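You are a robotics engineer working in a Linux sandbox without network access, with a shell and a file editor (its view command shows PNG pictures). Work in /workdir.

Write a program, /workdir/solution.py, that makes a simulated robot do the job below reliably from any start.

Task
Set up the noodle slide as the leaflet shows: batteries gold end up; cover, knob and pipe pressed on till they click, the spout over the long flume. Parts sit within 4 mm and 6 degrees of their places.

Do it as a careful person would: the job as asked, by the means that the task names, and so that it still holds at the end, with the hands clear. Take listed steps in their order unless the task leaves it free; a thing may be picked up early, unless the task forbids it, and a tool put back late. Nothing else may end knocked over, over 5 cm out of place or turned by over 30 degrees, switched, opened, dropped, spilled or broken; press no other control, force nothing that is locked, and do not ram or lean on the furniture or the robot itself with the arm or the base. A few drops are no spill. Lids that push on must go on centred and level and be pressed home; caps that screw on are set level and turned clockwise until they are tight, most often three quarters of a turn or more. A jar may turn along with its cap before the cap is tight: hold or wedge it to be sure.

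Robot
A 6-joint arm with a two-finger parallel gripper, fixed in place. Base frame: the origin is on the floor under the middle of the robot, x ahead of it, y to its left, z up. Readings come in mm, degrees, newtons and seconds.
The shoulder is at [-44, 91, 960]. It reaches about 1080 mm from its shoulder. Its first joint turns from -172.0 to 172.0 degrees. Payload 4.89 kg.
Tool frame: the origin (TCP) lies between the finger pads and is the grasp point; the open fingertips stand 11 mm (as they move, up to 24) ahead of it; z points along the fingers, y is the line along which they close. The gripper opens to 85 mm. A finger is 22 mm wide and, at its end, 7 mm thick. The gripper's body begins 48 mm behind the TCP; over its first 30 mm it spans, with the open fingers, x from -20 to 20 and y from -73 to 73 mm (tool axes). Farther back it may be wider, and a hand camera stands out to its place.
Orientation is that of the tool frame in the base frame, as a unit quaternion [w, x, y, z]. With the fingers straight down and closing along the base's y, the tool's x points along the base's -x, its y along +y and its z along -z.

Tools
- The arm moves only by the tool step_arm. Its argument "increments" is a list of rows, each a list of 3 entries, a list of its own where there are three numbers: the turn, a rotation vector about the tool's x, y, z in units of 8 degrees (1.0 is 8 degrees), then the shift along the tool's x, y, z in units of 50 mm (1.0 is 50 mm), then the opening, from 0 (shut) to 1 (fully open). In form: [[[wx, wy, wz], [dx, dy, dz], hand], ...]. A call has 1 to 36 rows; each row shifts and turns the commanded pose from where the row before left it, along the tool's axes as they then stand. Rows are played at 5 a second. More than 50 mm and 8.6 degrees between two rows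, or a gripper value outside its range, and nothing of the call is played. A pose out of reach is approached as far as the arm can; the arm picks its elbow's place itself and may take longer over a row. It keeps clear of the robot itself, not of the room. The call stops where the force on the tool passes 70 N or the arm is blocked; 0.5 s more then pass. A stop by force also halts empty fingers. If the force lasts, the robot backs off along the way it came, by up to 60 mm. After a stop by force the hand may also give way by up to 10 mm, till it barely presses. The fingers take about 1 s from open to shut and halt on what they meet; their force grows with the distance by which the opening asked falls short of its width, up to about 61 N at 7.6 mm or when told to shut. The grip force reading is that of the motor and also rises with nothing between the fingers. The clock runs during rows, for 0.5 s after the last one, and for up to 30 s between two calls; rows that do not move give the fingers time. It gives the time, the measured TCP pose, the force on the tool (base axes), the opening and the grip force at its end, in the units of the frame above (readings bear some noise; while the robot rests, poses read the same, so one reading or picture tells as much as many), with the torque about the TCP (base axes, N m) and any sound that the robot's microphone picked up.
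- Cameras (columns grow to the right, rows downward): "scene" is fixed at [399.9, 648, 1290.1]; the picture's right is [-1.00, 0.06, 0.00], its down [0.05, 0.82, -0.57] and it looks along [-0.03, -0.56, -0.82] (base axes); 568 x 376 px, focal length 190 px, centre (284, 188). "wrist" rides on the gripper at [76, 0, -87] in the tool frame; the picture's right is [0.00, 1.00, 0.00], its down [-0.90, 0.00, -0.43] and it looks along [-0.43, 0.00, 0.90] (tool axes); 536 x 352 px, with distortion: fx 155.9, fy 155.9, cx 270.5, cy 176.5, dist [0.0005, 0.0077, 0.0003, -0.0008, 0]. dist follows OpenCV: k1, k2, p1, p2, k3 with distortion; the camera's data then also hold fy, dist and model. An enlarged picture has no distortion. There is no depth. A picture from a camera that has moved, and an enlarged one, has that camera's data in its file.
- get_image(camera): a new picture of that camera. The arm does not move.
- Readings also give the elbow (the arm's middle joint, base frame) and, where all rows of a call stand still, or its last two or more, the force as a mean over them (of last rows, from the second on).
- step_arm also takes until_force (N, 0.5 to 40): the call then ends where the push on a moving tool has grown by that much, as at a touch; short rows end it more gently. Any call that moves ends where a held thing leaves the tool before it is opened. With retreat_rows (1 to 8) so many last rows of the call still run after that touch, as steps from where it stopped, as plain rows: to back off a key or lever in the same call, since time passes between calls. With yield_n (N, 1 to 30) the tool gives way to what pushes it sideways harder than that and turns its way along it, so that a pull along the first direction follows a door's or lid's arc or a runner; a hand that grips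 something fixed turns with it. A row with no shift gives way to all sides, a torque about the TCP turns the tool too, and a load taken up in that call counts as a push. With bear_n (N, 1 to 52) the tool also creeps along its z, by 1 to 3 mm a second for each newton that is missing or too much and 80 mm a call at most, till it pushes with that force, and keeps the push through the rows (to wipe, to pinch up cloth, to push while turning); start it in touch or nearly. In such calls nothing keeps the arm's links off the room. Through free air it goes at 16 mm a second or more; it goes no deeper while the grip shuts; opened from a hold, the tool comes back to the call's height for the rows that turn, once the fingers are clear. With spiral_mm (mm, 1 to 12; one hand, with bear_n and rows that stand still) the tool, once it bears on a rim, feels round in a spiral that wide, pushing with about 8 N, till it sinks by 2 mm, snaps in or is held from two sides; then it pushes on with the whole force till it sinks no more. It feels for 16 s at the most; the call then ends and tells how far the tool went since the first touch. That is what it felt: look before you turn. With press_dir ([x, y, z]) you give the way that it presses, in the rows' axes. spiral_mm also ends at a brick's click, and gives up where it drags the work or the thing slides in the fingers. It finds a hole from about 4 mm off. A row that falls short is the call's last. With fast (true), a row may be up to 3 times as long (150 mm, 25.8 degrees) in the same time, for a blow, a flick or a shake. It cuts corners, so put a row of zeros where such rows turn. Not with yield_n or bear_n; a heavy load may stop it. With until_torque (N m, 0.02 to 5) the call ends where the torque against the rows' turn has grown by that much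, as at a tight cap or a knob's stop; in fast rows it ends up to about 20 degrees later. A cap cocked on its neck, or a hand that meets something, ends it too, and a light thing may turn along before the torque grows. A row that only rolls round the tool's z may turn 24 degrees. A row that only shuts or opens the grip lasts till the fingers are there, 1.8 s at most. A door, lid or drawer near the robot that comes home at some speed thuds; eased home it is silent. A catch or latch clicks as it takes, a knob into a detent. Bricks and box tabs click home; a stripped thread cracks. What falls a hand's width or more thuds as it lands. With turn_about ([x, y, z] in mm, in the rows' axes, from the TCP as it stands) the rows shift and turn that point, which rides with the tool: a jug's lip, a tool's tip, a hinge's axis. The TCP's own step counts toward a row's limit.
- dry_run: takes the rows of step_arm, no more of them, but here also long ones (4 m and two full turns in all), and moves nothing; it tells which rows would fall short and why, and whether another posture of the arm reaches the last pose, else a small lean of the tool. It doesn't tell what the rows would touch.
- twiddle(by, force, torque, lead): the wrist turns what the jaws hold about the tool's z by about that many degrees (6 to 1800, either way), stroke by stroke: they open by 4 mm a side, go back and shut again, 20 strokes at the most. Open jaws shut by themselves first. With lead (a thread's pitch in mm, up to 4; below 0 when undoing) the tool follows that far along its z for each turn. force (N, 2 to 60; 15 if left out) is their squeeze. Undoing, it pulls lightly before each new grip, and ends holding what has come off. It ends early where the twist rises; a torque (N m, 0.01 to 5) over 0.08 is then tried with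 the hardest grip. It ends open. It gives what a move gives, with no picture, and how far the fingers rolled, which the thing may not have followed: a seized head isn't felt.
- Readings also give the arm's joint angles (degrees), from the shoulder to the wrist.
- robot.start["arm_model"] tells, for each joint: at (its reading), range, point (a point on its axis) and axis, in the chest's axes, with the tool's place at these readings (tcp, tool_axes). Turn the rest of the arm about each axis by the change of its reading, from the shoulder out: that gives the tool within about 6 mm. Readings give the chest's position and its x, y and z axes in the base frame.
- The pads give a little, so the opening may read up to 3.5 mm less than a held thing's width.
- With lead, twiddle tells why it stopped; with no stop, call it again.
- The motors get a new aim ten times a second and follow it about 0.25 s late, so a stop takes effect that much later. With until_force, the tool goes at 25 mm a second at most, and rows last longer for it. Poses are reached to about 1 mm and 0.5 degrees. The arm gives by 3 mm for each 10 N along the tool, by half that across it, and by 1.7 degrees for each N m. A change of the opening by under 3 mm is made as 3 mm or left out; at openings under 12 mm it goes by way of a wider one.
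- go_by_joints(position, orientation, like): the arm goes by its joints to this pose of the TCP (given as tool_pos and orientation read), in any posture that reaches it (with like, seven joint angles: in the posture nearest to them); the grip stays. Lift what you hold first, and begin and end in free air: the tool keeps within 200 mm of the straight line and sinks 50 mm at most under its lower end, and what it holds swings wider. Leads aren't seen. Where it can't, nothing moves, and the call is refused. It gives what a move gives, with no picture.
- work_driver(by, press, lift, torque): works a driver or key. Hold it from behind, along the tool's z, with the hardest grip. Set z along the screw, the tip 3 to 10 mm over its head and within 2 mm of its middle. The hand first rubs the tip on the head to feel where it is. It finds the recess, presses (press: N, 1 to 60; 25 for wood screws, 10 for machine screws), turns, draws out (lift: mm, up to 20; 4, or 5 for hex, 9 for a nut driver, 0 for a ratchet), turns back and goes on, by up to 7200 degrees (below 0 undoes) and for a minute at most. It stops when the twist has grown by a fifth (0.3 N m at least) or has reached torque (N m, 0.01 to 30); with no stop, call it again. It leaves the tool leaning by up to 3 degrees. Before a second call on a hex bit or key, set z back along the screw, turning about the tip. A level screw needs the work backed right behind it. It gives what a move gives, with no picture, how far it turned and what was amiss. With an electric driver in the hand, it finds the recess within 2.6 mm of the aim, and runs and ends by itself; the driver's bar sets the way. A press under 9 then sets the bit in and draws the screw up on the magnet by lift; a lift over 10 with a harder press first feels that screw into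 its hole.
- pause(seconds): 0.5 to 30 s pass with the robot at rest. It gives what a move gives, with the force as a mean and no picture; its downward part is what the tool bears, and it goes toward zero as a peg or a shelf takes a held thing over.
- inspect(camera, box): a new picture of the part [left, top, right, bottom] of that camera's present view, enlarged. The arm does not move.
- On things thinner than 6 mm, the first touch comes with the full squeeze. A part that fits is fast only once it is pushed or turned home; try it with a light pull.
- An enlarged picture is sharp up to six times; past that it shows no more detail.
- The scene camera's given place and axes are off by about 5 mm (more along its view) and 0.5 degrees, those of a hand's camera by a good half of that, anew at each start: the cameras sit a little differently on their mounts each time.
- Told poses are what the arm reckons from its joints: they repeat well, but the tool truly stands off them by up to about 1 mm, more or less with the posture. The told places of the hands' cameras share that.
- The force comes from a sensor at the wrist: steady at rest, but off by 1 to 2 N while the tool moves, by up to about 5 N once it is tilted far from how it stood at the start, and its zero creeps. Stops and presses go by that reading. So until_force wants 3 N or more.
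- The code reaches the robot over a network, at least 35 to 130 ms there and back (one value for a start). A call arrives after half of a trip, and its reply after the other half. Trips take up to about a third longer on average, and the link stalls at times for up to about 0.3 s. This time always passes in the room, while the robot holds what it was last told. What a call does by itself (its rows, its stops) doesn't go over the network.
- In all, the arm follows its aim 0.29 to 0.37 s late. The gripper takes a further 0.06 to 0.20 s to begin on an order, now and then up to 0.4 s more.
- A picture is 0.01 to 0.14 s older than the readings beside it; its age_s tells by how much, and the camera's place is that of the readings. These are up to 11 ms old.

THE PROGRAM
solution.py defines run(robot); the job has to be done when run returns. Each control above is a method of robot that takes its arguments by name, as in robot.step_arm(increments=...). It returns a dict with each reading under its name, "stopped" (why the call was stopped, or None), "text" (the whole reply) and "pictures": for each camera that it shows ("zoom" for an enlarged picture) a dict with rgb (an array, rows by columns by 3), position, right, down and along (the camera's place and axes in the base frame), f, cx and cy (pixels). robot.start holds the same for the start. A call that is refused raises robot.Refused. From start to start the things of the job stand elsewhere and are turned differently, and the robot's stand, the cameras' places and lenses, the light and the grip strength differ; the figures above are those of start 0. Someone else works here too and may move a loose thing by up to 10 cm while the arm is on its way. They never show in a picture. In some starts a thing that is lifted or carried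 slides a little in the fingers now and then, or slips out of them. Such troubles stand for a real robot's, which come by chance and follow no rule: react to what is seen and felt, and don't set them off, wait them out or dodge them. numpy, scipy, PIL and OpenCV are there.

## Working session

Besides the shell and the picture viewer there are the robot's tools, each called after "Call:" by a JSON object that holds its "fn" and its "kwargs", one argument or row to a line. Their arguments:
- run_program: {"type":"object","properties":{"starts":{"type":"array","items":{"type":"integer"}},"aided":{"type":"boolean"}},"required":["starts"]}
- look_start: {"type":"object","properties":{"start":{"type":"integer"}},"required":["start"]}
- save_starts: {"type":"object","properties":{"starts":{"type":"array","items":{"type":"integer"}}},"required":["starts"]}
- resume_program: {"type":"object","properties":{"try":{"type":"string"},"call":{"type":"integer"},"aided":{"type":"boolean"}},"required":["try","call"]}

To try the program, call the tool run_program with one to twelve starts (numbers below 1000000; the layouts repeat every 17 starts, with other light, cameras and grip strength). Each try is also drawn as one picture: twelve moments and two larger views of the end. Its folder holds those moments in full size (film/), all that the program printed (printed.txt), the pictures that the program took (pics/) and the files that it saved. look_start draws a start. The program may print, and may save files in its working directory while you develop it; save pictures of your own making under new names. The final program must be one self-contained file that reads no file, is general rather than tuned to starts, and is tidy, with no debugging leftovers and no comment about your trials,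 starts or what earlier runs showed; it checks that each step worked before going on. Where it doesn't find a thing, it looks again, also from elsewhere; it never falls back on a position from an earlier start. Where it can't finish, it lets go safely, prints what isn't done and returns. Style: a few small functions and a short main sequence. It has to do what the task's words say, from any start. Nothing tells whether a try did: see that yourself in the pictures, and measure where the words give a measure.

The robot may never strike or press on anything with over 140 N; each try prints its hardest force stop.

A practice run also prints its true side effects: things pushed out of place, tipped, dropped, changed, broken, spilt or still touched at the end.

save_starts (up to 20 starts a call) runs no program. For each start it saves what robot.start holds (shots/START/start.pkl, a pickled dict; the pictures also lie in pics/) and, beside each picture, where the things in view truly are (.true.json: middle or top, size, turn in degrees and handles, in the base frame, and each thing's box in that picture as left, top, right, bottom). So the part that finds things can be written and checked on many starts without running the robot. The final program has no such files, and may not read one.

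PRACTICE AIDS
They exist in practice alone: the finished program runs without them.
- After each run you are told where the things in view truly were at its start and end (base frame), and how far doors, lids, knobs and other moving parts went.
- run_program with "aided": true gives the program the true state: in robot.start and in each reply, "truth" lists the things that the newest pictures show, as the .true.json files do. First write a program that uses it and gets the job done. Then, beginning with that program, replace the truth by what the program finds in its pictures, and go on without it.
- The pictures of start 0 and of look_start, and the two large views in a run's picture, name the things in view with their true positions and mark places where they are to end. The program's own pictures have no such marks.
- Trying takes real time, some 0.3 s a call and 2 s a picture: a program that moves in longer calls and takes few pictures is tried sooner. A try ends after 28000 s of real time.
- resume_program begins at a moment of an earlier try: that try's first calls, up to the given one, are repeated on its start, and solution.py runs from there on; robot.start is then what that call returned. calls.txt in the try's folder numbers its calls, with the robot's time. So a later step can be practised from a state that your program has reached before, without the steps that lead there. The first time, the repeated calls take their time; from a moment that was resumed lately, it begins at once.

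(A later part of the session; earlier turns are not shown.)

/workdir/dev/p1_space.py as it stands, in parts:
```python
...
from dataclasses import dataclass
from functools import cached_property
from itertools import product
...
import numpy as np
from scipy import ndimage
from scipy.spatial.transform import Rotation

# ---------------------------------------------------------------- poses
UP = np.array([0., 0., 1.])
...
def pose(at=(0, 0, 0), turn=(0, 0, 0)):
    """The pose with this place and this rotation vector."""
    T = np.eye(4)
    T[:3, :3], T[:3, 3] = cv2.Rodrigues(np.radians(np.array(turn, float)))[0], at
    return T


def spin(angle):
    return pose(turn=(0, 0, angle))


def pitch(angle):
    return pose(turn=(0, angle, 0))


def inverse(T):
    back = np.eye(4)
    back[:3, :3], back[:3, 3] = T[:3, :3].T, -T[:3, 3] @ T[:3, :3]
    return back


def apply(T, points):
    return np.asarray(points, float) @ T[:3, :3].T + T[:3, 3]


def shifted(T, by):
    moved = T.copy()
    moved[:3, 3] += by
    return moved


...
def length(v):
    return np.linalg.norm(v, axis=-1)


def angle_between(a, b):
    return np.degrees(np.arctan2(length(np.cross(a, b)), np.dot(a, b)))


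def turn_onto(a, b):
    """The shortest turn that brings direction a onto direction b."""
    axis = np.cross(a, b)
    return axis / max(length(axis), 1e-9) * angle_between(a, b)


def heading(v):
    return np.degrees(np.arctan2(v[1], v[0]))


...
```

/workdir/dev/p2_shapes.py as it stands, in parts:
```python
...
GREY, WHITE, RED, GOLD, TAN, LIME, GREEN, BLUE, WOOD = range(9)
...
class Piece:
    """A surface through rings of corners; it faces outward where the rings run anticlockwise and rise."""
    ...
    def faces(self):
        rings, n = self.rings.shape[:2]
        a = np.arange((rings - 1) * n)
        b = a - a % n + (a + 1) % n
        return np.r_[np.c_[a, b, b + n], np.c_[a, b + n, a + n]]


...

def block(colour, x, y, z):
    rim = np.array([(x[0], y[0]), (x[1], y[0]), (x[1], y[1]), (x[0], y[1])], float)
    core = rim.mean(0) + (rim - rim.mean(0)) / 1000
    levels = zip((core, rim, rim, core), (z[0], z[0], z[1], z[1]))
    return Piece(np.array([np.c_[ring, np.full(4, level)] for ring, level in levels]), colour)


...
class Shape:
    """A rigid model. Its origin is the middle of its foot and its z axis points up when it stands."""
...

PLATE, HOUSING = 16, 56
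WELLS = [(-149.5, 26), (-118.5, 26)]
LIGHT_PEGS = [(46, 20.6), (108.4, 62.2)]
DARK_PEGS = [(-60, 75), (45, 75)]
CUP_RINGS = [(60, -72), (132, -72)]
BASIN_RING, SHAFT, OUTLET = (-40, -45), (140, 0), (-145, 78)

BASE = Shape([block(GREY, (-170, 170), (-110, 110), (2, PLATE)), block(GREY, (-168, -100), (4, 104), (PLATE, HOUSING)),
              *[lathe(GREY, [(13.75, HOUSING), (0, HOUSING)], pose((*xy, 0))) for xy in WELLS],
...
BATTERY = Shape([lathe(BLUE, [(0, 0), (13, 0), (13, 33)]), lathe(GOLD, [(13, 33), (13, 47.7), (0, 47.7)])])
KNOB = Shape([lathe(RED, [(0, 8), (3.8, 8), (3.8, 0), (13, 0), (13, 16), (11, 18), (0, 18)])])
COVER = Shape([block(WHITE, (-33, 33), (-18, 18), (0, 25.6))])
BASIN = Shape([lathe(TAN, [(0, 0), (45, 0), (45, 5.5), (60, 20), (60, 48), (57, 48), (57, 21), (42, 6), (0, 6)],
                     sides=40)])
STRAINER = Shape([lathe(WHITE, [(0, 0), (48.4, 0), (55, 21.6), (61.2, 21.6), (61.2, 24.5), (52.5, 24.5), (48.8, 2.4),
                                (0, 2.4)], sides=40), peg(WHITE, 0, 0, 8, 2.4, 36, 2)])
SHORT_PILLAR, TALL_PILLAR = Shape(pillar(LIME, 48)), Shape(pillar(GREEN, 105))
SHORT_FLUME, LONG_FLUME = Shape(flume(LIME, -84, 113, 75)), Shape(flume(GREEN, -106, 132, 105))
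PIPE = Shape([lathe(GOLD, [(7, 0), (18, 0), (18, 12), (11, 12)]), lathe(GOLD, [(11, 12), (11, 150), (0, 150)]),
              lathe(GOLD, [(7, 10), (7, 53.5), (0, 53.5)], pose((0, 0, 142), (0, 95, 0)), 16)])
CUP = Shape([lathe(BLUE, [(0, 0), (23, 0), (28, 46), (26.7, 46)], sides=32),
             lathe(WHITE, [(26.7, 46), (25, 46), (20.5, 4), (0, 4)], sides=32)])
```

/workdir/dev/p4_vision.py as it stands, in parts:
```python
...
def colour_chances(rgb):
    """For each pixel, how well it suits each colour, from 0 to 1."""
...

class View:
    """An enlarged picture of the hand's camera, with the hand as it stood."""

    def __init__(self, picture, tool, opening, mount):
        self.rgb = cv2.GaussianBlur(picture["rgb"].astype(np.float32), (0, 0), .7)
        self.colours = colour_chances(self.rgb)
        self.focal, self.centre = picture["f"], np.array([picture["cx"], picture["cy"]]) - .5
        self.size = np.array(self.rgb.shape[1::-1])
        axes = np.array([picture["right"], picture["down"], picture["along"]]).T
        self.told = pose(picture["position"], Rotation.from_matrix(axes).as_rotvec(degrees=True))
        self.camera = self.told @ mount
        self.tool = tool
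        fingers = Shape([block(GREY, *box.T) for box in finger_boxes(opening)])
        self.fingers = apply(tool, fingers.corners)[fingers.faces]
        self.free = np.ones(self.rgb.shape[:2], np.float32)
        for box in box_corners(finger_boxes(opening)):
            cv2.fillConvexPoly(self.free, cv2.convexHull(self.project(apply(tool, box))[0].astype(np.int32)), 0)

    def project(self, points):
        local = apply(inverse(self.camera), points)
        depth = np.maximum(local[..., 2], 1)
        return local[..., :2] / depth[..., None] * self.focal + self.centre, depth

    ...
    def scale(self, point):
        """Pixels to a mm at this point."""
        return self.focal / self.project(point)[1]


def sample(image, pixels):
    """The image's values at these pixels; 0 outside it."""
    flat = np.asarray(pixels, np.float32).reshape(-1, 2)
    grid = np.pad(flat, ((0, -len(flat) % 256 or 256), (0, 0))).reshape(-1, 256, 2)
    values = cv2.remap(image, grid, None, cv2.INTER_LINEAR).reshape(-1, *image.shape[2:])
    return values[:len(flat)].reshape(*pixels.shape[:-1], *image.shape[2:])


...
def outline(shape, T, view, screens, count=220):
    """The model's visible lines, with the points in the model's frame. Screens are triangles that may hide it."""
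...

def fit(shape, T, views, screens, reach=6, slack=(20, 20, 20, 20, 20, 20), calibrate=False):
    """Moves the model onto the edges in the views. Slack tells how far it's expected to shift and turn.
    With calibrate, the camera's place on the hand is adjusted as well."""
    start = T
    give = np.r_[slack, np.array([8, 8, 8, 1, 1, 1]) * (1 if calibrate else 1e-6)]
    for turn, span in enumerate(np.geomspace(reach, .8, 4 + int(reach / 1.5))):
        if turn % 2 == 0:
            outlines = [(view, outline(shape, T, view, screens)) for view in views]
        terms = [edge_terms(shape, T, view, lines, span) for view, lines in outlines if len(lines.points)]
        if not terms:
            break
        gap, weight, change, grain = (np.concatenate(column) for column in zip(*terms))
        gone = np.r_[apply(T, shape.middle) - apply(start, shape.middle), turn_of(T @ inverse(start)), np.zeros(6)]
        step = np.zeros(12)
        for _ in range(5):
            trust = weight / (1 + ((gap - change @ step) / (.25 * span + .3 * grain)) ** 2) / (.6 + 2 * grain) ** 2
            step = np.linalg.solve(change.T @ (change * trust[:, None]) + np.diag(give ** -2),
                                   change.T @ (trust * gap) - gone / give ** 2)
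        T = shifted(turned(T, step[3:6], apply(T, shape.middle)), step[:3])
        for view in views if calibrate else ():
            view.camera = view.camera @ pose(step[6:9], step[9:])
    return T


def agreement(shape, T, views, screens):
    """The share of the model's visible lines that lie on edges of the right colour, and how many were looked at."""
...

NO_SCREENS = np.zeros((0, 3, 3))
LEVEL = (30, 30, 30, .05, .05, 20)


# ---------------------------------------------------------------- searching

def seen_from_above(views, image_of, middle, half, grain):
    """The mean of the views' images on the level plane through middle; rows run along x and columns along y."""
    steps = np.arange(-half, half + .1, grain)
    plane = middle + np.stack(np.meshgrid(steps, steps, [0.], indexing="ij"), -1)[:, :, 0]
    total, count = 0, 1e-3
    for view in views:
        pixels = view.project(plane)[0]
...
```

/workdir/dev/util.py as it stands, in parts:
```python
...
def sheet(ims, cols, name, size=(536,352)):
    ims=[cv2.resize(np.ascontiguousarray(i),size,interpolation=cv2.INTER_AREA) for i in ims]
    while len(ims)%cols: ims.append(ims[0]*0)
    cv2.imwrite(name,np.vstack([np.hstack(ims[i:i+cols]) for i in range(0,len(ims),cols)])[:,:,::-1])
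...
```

```bash
cd /workdir/dev; python3 - <<'E'
import re
s=open('p2_shapes.py').read()
s=s.replace('''COVER = Shape([block(WHITE, (-33, 33), (-18, 18), (0, 25.6))])''','''COVER = Shape([oblong(WHITE, [(0, 0, 22.6), (30, 15, 22.6), (30, 15, 0), (33, 18, 0), (33, 18, 25.6), (0, 0, 25.6)])])''')
s=s.replace('''def block(colour, x, y, z):
    rim = np.array([(x[0], y[0]), (x[1], y[0]), (x[1], y[1]), (x[0], y[1])], float)
    core = rim.mean(0) + (rim - rim.mean(0)) / 1000
    levels = zip((core, rim, rim, core), (z[0], z[0], z[1], z[1]))
    return Piece(np.array([np.c_[ring, np.full(4, level)] for ring, level in levels]), colour)
''','''def oblong(colour, profile, at=np.eye(4)):
    """A four-sided piece from its profile of (half length, half width, height)."""
    signs = np.array([(-1, -1, 1), (1, -1, 1), (1, 1, 1), (-1, 1, 1)])
    return Piece(apply(at, [signs * (max(x, .01), max(y, .01), z) for x, y, z in profile]), colour)


def block(colour, x, y, z):
    half = (x[1] - x[0]) / 2, (y[1] - y[0]) / 2
    profile = [(0, 0, z[0]), (*half, z[0]), (*half, z[1]), (0, 0, z[1])]
    return oblong(colour, profile, pose((np.mean(x), np.mean(y), 0)))
''')
s=s.replace('''BASE = Shape(''','''BOARD = Shape([block(WOOD, (-440, 440), (-165, 165), (-BOARD_THICKNESS, 0))])
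BASE = Shape(''').replace("PLATE, HOUSING = 16, 56","BOARD_THICKNESS, PLATE, HOUSING = 12, 16, 56")
s+='''

# ---------------------------------------------------------------- the kinds of parts, and the leaflet's steps

ANY_TURN, HALF_TURNS, ONE_WAY = range(0, 360, 10), (0, 180), (0,)


@dataclass
class Pinch:
    """A place to grip: the fingers close along the frame's y and their tips pass its origin by depth."""
    frame: np.ndarray
    width: float
    depth: float
    cost: float = 0


def pinches(point, width, depth, turns=ANY_TURN, cost=0):
    return [Pinch(pose(point) @ spin(turn), width, depth, cost) for turn in turns]


def trough_pinches():
    return [pinch for x in (13, -20, 46, -50, 76)
            for pinch in pinches((x, 0, 44 - .105 * x), 38, 12, HALF_TURNS, abs(x - 13) / 12)]


@dataclass(eq=False)
class Kind:
    """Spins are the turns about z that leave a part the same, lies are the (tilt, roll) at which it may rest, and
    lead is how far it goes down into its seat."""
    name: str
    shape: Shape
    colours: tuple
    spins: tuple
    lies: list
    pinches: list
    lead: float
    clicks: bool = False
    squeeze: float = 10


ROUND_LIES = [(0, 0), (20, 0), (90, 0), (180, 0)]
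FLUME_LIES = [(0, 0), (95, 90), (95, -90), (180, 0)]
KINDS = {kind.name: kind for kind in [
    Kind("basin", BASIN, (TAN,), ANY_TURN, [(0, 0), (180, 0)],
         [Pinch(spin(turn) @ p.frame, 3, 12) for turn in ANY_TURN for p in pinches((0, 58.5, 40), 3, 12, HALF_TURNS)], 4),
    Kind("strainer", STRAINER, (WHITE,), ANY_TURN, [(0, 0), (170, 0)], pinches((0, 0, 26), 16, 12), 25),
    Kind("long flume", LONG_FLUME, (GREEN,), ONE_WAY, FLUME_LIES, trough_pinches(), 11),
    Kind("short flume", SHORT_FLUME, (LIME,), ONE_WAY, FLUME_LIES, trough_pinches(), 11),
    Kind("pipe", PIPE, (GOLD,), ONE_WAY, [(0, 0), *product([90], range(0, 360, 30))],
         [p for z in (125, 100, 75, 50) for p in pinches((0, 0, z), 22, 8, cost=(125 - z) / 60)], 12, clicks=True),
    Kind("tall pillar", TALL_PILLAR, (GREEN,), ANY_TURN, [(0, 0), (90, 0)],
         pinches((0, 0, 90), 24, 10) + pinches((0, 0, 60), 24, 10, cost=1), 17),
    Kind("short pillar", SHORT_PILLAR, (LIME,), ANY_TURN, [(0, 0), (90, 0)], pinches((0, 0, 38), 24, 10), 17),
    Kind("battery", BATTERY, (GOLD, BLUE), ANY_TURN, ROUND_LIES, pinches((0, 0, 40), 26, 5), 30),
    Kind("cup", CUP, (BLUE,), ANY_TURN, ROUND_LIES, pinches((0, 0, 42), 56, 12), 4, squeeze=6),
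    Kind("knob", KNOB, (RED,), ANY_TURN, ROUND_LIES, pinches((0, 0, 11), 26, 6), 10, clicks=True),
    Kind("cover", COVER, (WHITE,), HALF_TURNS, [(0, 0), *product([20], (0, 45, 90, 135)), (90, 0), (90, 90), (180, 0)],
         pinches((0, 0, 16), 36, 8, HALF_TURNS) + pinches((0, 0, 16), 66, 8, (90, 270), 2), 20, clicks=True)]}


def flume_seat(pegs, height):
    closed, opened = np.array(pegs)
    return pose((*(closed + opened) / 2, PLATE + height)) @ spin(heading(opened - closed))


STEPS = [*[("battery", pose((*xy, 26))) for xy in WELLS],
         ("cover", pose((*np.mean(WELLS, 0), HOUSING))),
         ("knob", pose((*SHAFT, PLATE))),
         ("basin", pose((*BASIN_RING, PLATE))),
         ("strainer", pose((*BASIN_RING, 42))),
         *[("short pillar", pose((*xy, PLATE))) for xy in LIGHT_PEGS],
         *[("tall pillar", pose((*xy, PLATE))) for xy in DARK_PEGS],
         ("short flume", flume_seat(LIGHT_PEGS[::-1], 48)),
         ("long flume", flume_seat(DARK_PEGS, 105)),
         ("pipe", pose((*OUTLET, HOUSING))),
         *[("cup", pose((*xy, PLATE))) for xy in CUP_RINGS]]
'''
open('p2_shapes.py','w').write(s)

s=open('p4_vision.py').read()
s=s[:s.index('NO_SCREENS =')].rstrip()+'\n'
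s=s.replace('''class View:''','''def colour_cast(rgb):
    """The tint of the picture's grey and white things."""
    pixels = rgb.reshape(-1, 3).astype(np.float32)
    top = pixels.max(1)
    plain = pixels[(pixels.min(1) > .75 * top) & (top > 80) & (top < 245)]
    return np.median(plain / plain.mean(1, keepdims=True), 0) if len(plain) > 1000 else np.ones(3, np.float32)


class View:''')
s=s.replace("def __init__(self, picture, tool, opening, mount):","def __init__(self, picture, tool, opening, mount, cast):")
s=s.replace("colour_chances(self.rgb)","colour_chances(self.rgb / cast)")
s=s.replace('''        return self.focal / self.project(point)[1]
''','''        return self.focal / self.project(point)[1]

    def on_plane(self, image, corner, counts, grain):
        """An image of this view as it falls on a plane; rows run along the corner's x and columns along its y."""
        lens = np.array([[self.focal, 0, self.centre[0]], [0, self.focal, self.centre[1]], [0, 0, 1]])
        warp = lens @ (inverse(self.camera) @ corner)[:3, [1, 0, 3]] * (grain, grain, 1)
        return cv2.warpPerspective(image, warp, (counts[1], counts[0]), flags=cv2.INTER_LINEAR | cv2.WARP_INVERSE_MAP)
''')
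s=s.replace('''def fit(shape, T, views, screens, reach=6, slack=(20, 20, 20, 20, 20, 20), calibrate=False):
    """Moves the model onto the edges in the views. Slack tells how far it's expected to shift and turn.
    With calibrate, the camera's place on the hand is adjusted as well."""
    start = T
    give = np.r_[slack, np.array([8, 8, 8, 1, 1, 1]) * (1 if calibrate else 1e-6)]
''','''NO_SCREENS = np.zeros((0, 3, 3))
FREE, LEVEL, STANDING = (20, 20, 20, 20, 20, 20), (30, 30, 30, .01, .01, 20), (20, 20, .01, .01, .01, 20)


def fit(shape, T, views, screens, reach=6, slack=FREE, axes=np.eye(3), calibrate=False):
    """Moves the model onto the edges in the views. Slack tells how far it's expected to shift along the axes and
    to turn about them. With calibrate, the camera's place on the hand is adjusted as well."""
    start = T
    spread = np.r_[slack, np.array([8, 8, 8, 1, 1, 1]) * (1 if calibrate else 1e-6)]
    frames = block_diag(axes, axes, np.eye(6))
    stiffness = frames @ np.diag(spread ** -2) @ frames.T
''')
s=s.replace('''change.T @ (change * trust[:, None]) + np.diag(give ** -2),
                                   change.T @ (trust * gap) - gone / give ** 2)''','''change.T @ (change * trust[:, None]) + stiffness,
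                                   change.T @ (trust * gap) - stiffness @ gone)''')
open('p4_vision.py','w').write(s)
s=open('p1_space.py').read()
s=s.replace("from scipy import ndimage\n","from scipy import ndimage\nfrom scipy.linalg import block_diag\n").replace("import cached_property","import cache, cached_property")
s=s.replace('''def turn_onto''','''def tilt_of(T):
    return angle_between(T[:3, 2], UP)


def turn_onto''')
open('p1_space.py','w').write(s)
E
cat > p5_search.py <<'E'


# ---------------------------------------------------------------- searching

GRAIN = 5.


def match_flat(views, image_of, around, reach, pattern, half, yaws, grain):
    """Where a pattern, given as a function of x and y, suits the level plane through a point: for each yaw the best
    score and pose, best first."""
    corner, counts = pose(around - (reach + half, reach + half, 0)), [int(2 * (reach + half) / grain)] * 2
    seen = sum(view.on_plane(np.dstack([image_of(view) * view.free, view.free]), corner, counts, grain) for view in views)
    image = seen[..., 0] / (seen[..., 1] + .01)
    steps = np.arange(-half, half + .1, grain)
    patch = np.stack(np.meshgrid(steps, steps, [0.], indexing="ij"), -1)[:, :, 0]
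    found = []
    for yaw in yaws:
        template = pattern(*apply(spin(-yaw), patch)[..., :2].transpose(2, 0, 1)).astype(np.float32)
        scores = cv2.matchTemplate(image, template / template.clip(0).sum(), cv2.TM_CCORR)
        at = np.array(np.unravel_index(scores.argmax(), scores.shape)) * grain - reach
        found.append((scores.max(), pose(around + (*at, 0)) @ spin(yaw)))
    return sorted(found, key=lambda entry: -entry[0])


def ring_pattern(x, y):
    rings = [(BASIN_RING, 49), (CUP_RINGS[0], 26), (CUP_RINGS[1], 26)]
    off = np.min([abs(np.hypot(x - cx, y - cy) - radius) for (cx, cy), radius in rings], 0)
    return np.exp(-(off / 4) ** 2) - np.exp(-(off / 12) ** 2) / 3


def board_pattern(x, y):
    outside = np.maximum(abs(x) - 440, abs(y) - 165)
    return -np.sign(outside) * (abs(outside) < 25)


def search_base(views, around, reach):
    """Poses at which the base's three white rings suit the views, best first."""
    found = [entry for rise in (0, -20, 20)
             for entry in match_flat(views, lambda view: view.rgb.min(2) / 255, around + UP * (20 + rise), reach,
                                     ring_pattern, 200, range(0, 360, 3), 2.5)[:3]]
    return [shifted(T, (0, 0, -19.6)) for _, T in sorted(found, key=lambda entry: -entry[0])]


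def search_board(views, base):
    """The pose of the board under the base, with its y pointing away from the robot."""
    _, T = match_flat(views, lambda view: view.colours[WOOD], base[:3, 3], 300, board_pattern, 500,
                      range(-130, -50, 2), 5)[0]
    return T


@cache
def attitudes(kind):
    """For each way in which a part may lie: the turn, points of each of its colours and points beside it, all
    taken from its middle, and the height of that middle over what it rests on."""
    skins = [Shape([p for p in kind.shape.pieces if p.colour == colour]).skin for colour in kind.colours]
    middle, some = kind.shape.skin.mean(0), np.random.default_rng(0).permutation
    found = []
    for tilt, roll in kind.lies:
        lie = pitch(tilt) @ spin(roll)
        skin = apply(lie, kind.shape.skin - middle)
        footprint = np.ones((80, 80), bool)
        footprint[tuple(np.round(skin[:, :2] / 4 + 40).astype(int).T)] = False
        away = ndimage.distance_transform_edt(footprint) * 4
        beside = (some(np.argwhere((away > 6) & (away < 12)))[:40] - 40) * 4
        beside = np.c_[beside, np.full(len(beside), np.quantile(skin[:, 2], .7))]
        own = [apply(lie, some(points)[:60 // len(skins)] - middle) for points in skins]
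        turns = 1 if kind.spins == ANY_TURN and tilt % 180 == 0 else int(np.clip(kind.shape.radius / 2.5, 18, 45))
        for yaw in np.arange(turns) * 360 / turns:
            found.append((spin(yaw) @ lie @ pose(-middle), [apply(spin(yaw), points) for points in own],
                          apply(spin(yaw), beside), -np.quantile(skin[:, 2], .15), tilt > 0))
    return found


def colour_shares(views, colours, corner, counts, known):
    """For each colour and each cell of a grid: the share of the views that show this colour there. What the known
    triangles cover isn't counted."""
    total = np.zeros((*counts, len(colours) + 1), np.float32)
    for view in views:
        free = np.ones_like(view.free)
        for triangle in view.project(known)[0].round().astype(np.int32):
            cv2.fillConvexPoly(free, triangle, 0)
        free = cv2.erode(free, np.ones((5, 5))) * view.free
        image = np.dstack([*(view.colours[list(colours)] * free), free])
        for layer in range(counts[2]):
            total[:, :, layer] += view.on_plane(image, corner @ pose(UP * layer * GRAIN), counts, GRAIN)
    return np.moveaxis(total[..., :-1] / np.maximum(total[..., -1:] + .3, 2), -1, 0)


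def guesses(kind, views, corner, size, known, count=12):
    """Poses at which a part's colours suit the views, within a box that stands on the table."""
    pad = int(kind.shape.radius / GRAIN) + 8
    shares = colour_shares(views, kind.colours, corner, (np.array(size) / GRAIN).astype(int), known)
    shares = np.pad(shares, [(0, 0), (pad, pad), (pad, pad), (pad, pad)])
    either = shares.sum(0)
    strides = np.array([either.shape[1] * either.shape[2], either.shape[2], 1])
    nearby = ndimage.uniform_filter(either, 3)
    cells = np.random.default_rng(0).permutation(np.argwhere(nearby > .45 * nearby.max()))
    heights, scores, poses = (cells[:, 2] - pad) * GRAIN, [], []

    def mean_at(grid, anchors, points):
        return grid.ravel()[(anchors @ strides)[:, None] + np.round(points / GRAIN).astype(int) @ strides].mean(1)

    for turn, own, beside, height, is_tipped in attitudes(kind):
        anchors = cells[(heights > height - 3) & (heights < height + 60)][:6000]
        score = sum(mean_at(grid, anchors, points) for grid, points in zip(shares, own)) / len(own)
        score -= mean_at(either, anchors, beside) + .02 * is_tipped
        score -= .004 * np.maximum((anchors[:, 2] - pad) * GRAIN - height - 28, 0)
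        for best in np.argsort(-score)[:30]:
            scores.append(score[best])
            poses.append(corner @ shifted(turn, (anchors[best] - pad) * GRAIN))
    return distinct(kind.shape, np.array(poses), np.array(scores), count) if poses else []


def distinct(shape, poses, scores, count):
    """The best poses that differ clearly from each other."""
    marks = poses[:, :3] @ np.c_[shape.skin[::len(shape.skin) // 8], np.ones(len(shape.skin))[::len(shape.skin) // 8]].T
    left, chosen = scores > .4 * scores.max(), []
    while left.any() and len(chosen) < count:
        best = np.flatnonzero(left)[scores[left].argmax()]
        chosen.append(poses[best])
        left &= np.linalg.norm(marks - marks[best], axis=1).mean(1) > 10 + .15 * shape.radius
    return chosen


def best_views(views, point, count=4):
    """The views that show a point largest."""
    showing = [view for view in views if sample(view.free, view.project(point)[0][None])[0] > .5]
    return sorted(showing, key=lambda view: -view.scale(point))[:count]
E
cat > off.py <<'E'
import sys,pickle,time,glob; sys.path.insert(0,'/workdir/dev')
from util import sheet
src=''.join(open(f).read() for f in sorted(glob.glob('/workdir/dev/p[0-9]_*.py')))
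open('/tmp/sol.py','w').write(src)
exec(compile(src,'/tmp/sol.py','exec'))
np.set_printoptions(suppress=True,linewidth=200)
STARTS=(0,1,2,5,6,7,8,9,10,13,14,15)
def load(i,mount=np.eye(4)):
    T,D=pickle.load(open(f'/workdir/runs/008_start{i}/data.pkl','rb'))
    V=[]; cast=colour_cast(D[0]['rgb'])
    for d in D:
        v=View(d,d['T'],d['w'],mount,cast); v.tag=d['tag']; v.raw=d['rgb']; V.append(v)
    return T,V
def draw(v,items,screens=NO_SCREENS,flip=True):
    im=(v.raw if hasattr(v,'raw') else v.rgb.clip(0,255).astype(np.uint8)).copy()
    for s,T in items:
        for p in v.project(apply(T,outline(s,T,v,screens,900).points))[0]: im[int(round(p[1])),int(round(p[0]))]=(255,0,255)
    return im[::-1,::-1] if flip else im
NAMES={'basin':'noodle basin','strainer':'noodle strainer','pipe':'spout pipe','battery':'pump battery','cup':'dipping cup','knob':'flow knob','cover':'battery cover'}
def layout(i):
    import re
    txt=open('/workdir/layouts.txt').read().split('== ')[i%17+1].split('\n')[1:]; out=[]
    for l in txt:
        m=re.match(r'\s+([a-z ]+) (\[.*?\]) (\[.*?\]) (\S+) (\S+) ',l)
        if m: out.append(dict(name=m[1],centre=eval(m[2]),yaw=float(m[4]),tilt=float(m[5])))
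    return out
def terr(kind,T,TT):
    c=apply(T,kind.shape.middle); t=min([t for t in TT if t['name']==NAMES.get(kind.name,kind.name)],key=lambda t:length(c-t['centre']))
    return length(c-t['centre']),tilt_of(T)-t['tilt'],t
E
cat > t_search.py <<'E'
from off import *
CAL=pickle.load(open('cal.pkl','rb'))
def tri(items,colours=None): return np.concatenate([NO_SCREENS]+[apply(T,s.corners)[s.faces if colours is None else s.faces[np.isin(s.face_colours,colours)]] for s,T in items])
for i in [int(a) for a in sys.argv[1:]] or STARTS:
    B,M=CAL[i]; _,V=load(i,M); TT=layout(i); V=[v for v in V if v.tag in('first','top','obl')]; t0=time.time()
    D=search_board(V,B); D=fit(BOARD,D,V,tri([(BASE,B)]),8,STANDING)
    print('==',i,(D[:3,3]-B[:3,3]).round(1),round(heading(D[:3,0]),2),np.round(agreement(BOARD,D,V,NO_SCREENS),2),round(time.time()-t0,1))
    known=[(BASE,B)]; line=''
    for kind in KINDS.values():
        for _ in range(sum(n==kind.name for n,_ in STEPS)):
            t0=time.time(); same={TAN:[GOLD],GOLD:[TAN]}
            G=guesses(kind,V,D@pose((-640,-250,-12)),(1160,470,170),tri(known,list(kind.colours)+same.get(kind.colours[0],[]))); t1=time.time(); sc=tri(known); R=[]
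            for T in G:
                vs=best_views(V,apply(T,kind.shape.middle)); T=fit(kind.shape,T,vs,sc,8); R.append((*agreement(kind.shape,T,vs,sc),T))
            if not R: print(kind.name,'none'); continue
            k=max(range(len(R)),key=lambda k:R[k][0]); T=R[k][2]; e,dt,t=terr(kind,T,TT); known.append((kind.shape,T))
            wrong=[r[0] for r in R if terr(kind,r[2],TT)[0]>8]
            line+=f"{'!!' if e>4 or abs(dt)>6 else ''}{kind.name[:7]} #{k}/{len(R)} a{R[k][0]:.2f} w{max(wrong+[0]):.2f} e{e:.0f}/{dt:.0f} t{t1-t0:.0f}+{time.time()-t1:.0f}; "
    print(line)
    sheet([draw(v,known) for v in V[:1]+V[-4:-1]],2,f'/tmp/s{i}.png',(804,528))
E
python3 t_search.py 5 14 10
```

```text
== 5 [-0.  -0.5 -0. ] -89.92 [  0.73 799.  ] 0.3
!!basin #3/4 a0.67 w0.46 e6/4 t0+0; straine #1/12 a0.82 w0.50 e2/0 t1+1; long fl #0/12 a0.60 w0.50 e2/-0 t1+1; short f #0/12 a0.77 w0.61 e2/0 t1+1; !!pipe #1/12 a0.59 w0.59 e20/1 t1+1; tall pi #0/11 a0.70 w0.47 e1/1 t0+1; tall pi #0/9 a0.70 w0.34 e2/0 t0+1; short p #0/12 a0.82 w0.49 e2/0 t0+1; short p #0/12 a0.79 w0.49 e2/0 t0+1; battery #1/12 a0.72 w0.35 e1/0 t0+1; battery #9/12 a0.71 w0.32 e1/1 t0+1; cup #5/12 a0.44 w0.13 e2/3 t0+1; cup #0/12 a0.42 w0.12 e3/3 t0+1; !!knob #1/12 a0.71 w0.62 e3/-58 t0+0; !!cover #7/12 a0.39 w0.39 e377/3 t1+1; 
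== 14 [-0.1  0.3 -0. ] -89.87 [  0.7 585. ] 0.2
basin #1/3 a0.60 w0.38 e3/2 t0+0; straine #0/12 a0.79 w0.45 e3/0 t0+1; long fl #0/12 a0.67 w0.59 e1/0 t1+1; short f #3/12 a0.72 w0.53 e2/0 t0+1; !!pipe #0/12 a0.52 w0.52 e36/-6 t0+1; tall pi #1/11 a0.71 w0.38 e2/0 t0+1; tall pi #0/4 a0.73 w0.38 e2/0 t0+0; short p #0/12 a0.80 w0.45 e2/0 t0+1; short p #1/12 a0.77 w0.36 e2/0 t0+1; battery #4/12 a0.62 w0.30 e2/1 t0+1; battery #2/12 a0.60 w0.31 e2/1 t0+1; cup #7/12 a0.56 w0.25 e3/-3 t0+1; !!cup #4/12 a0.38 w0.36 e4/11 t0+1; knob #8/12 a0.76 w0.00 e2/2 t0+1; !!cover #3/12 a0.50 w0.50 e378/10 t1+1; 
== 10 [ 0.5 -0.4 -0. ] -89.86 [  0.73 671.  ] 0.2
basin #1/2 a0.68 w0.55 e3/1 t0+0; straine #0/12 a0.66 w0.35 e3/0 t0+1; !!long fl #0/12 a0.48 w0.48 e11/0 t0+1; short f #0/12 a0.70 w0.41 e3/0 t0+1; !!pipe #6/12 a0.22 w0.22 e281/-3 t0+1; tall pi #0/10 a0.64 w0.37 e2/1 t0+1; tall pi #1/3 a0.61 w0.18 e2/1 t0+0; short p #6/12 a0.79 w0.46 e2/1 t0+1; short p #0/12 a0.73 w0.39 e2/0 t0+1; !!battery #1/12 a0.17 w0.17 e217/82 t0+1; !!battery #7/12 a0.19 w0.19 e132/7 t0+1; !!cup #2/12 a0.10 w0.10 e129/95 t0+1; !!cup #9/12 a0.13 w0.13 e186/88 t0+1; knob #2/12 a0.72 w0.47 e2/3 t0+1; cover #10/12 a0.78 w0.71 e3/4 t1+1; 
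```

```bash
cd /workdir/dev; python3 -c "
import cv2,numpy as np
cv2.imwrite('../v.png',np.vstack([cv2.imread('/tmp/s5.png')[:528],cv2.imread('/tmp/s14.png')[:528],cv2.imread('/tmp/s10.png')[:528]]))"
```

```text
(no output)
```

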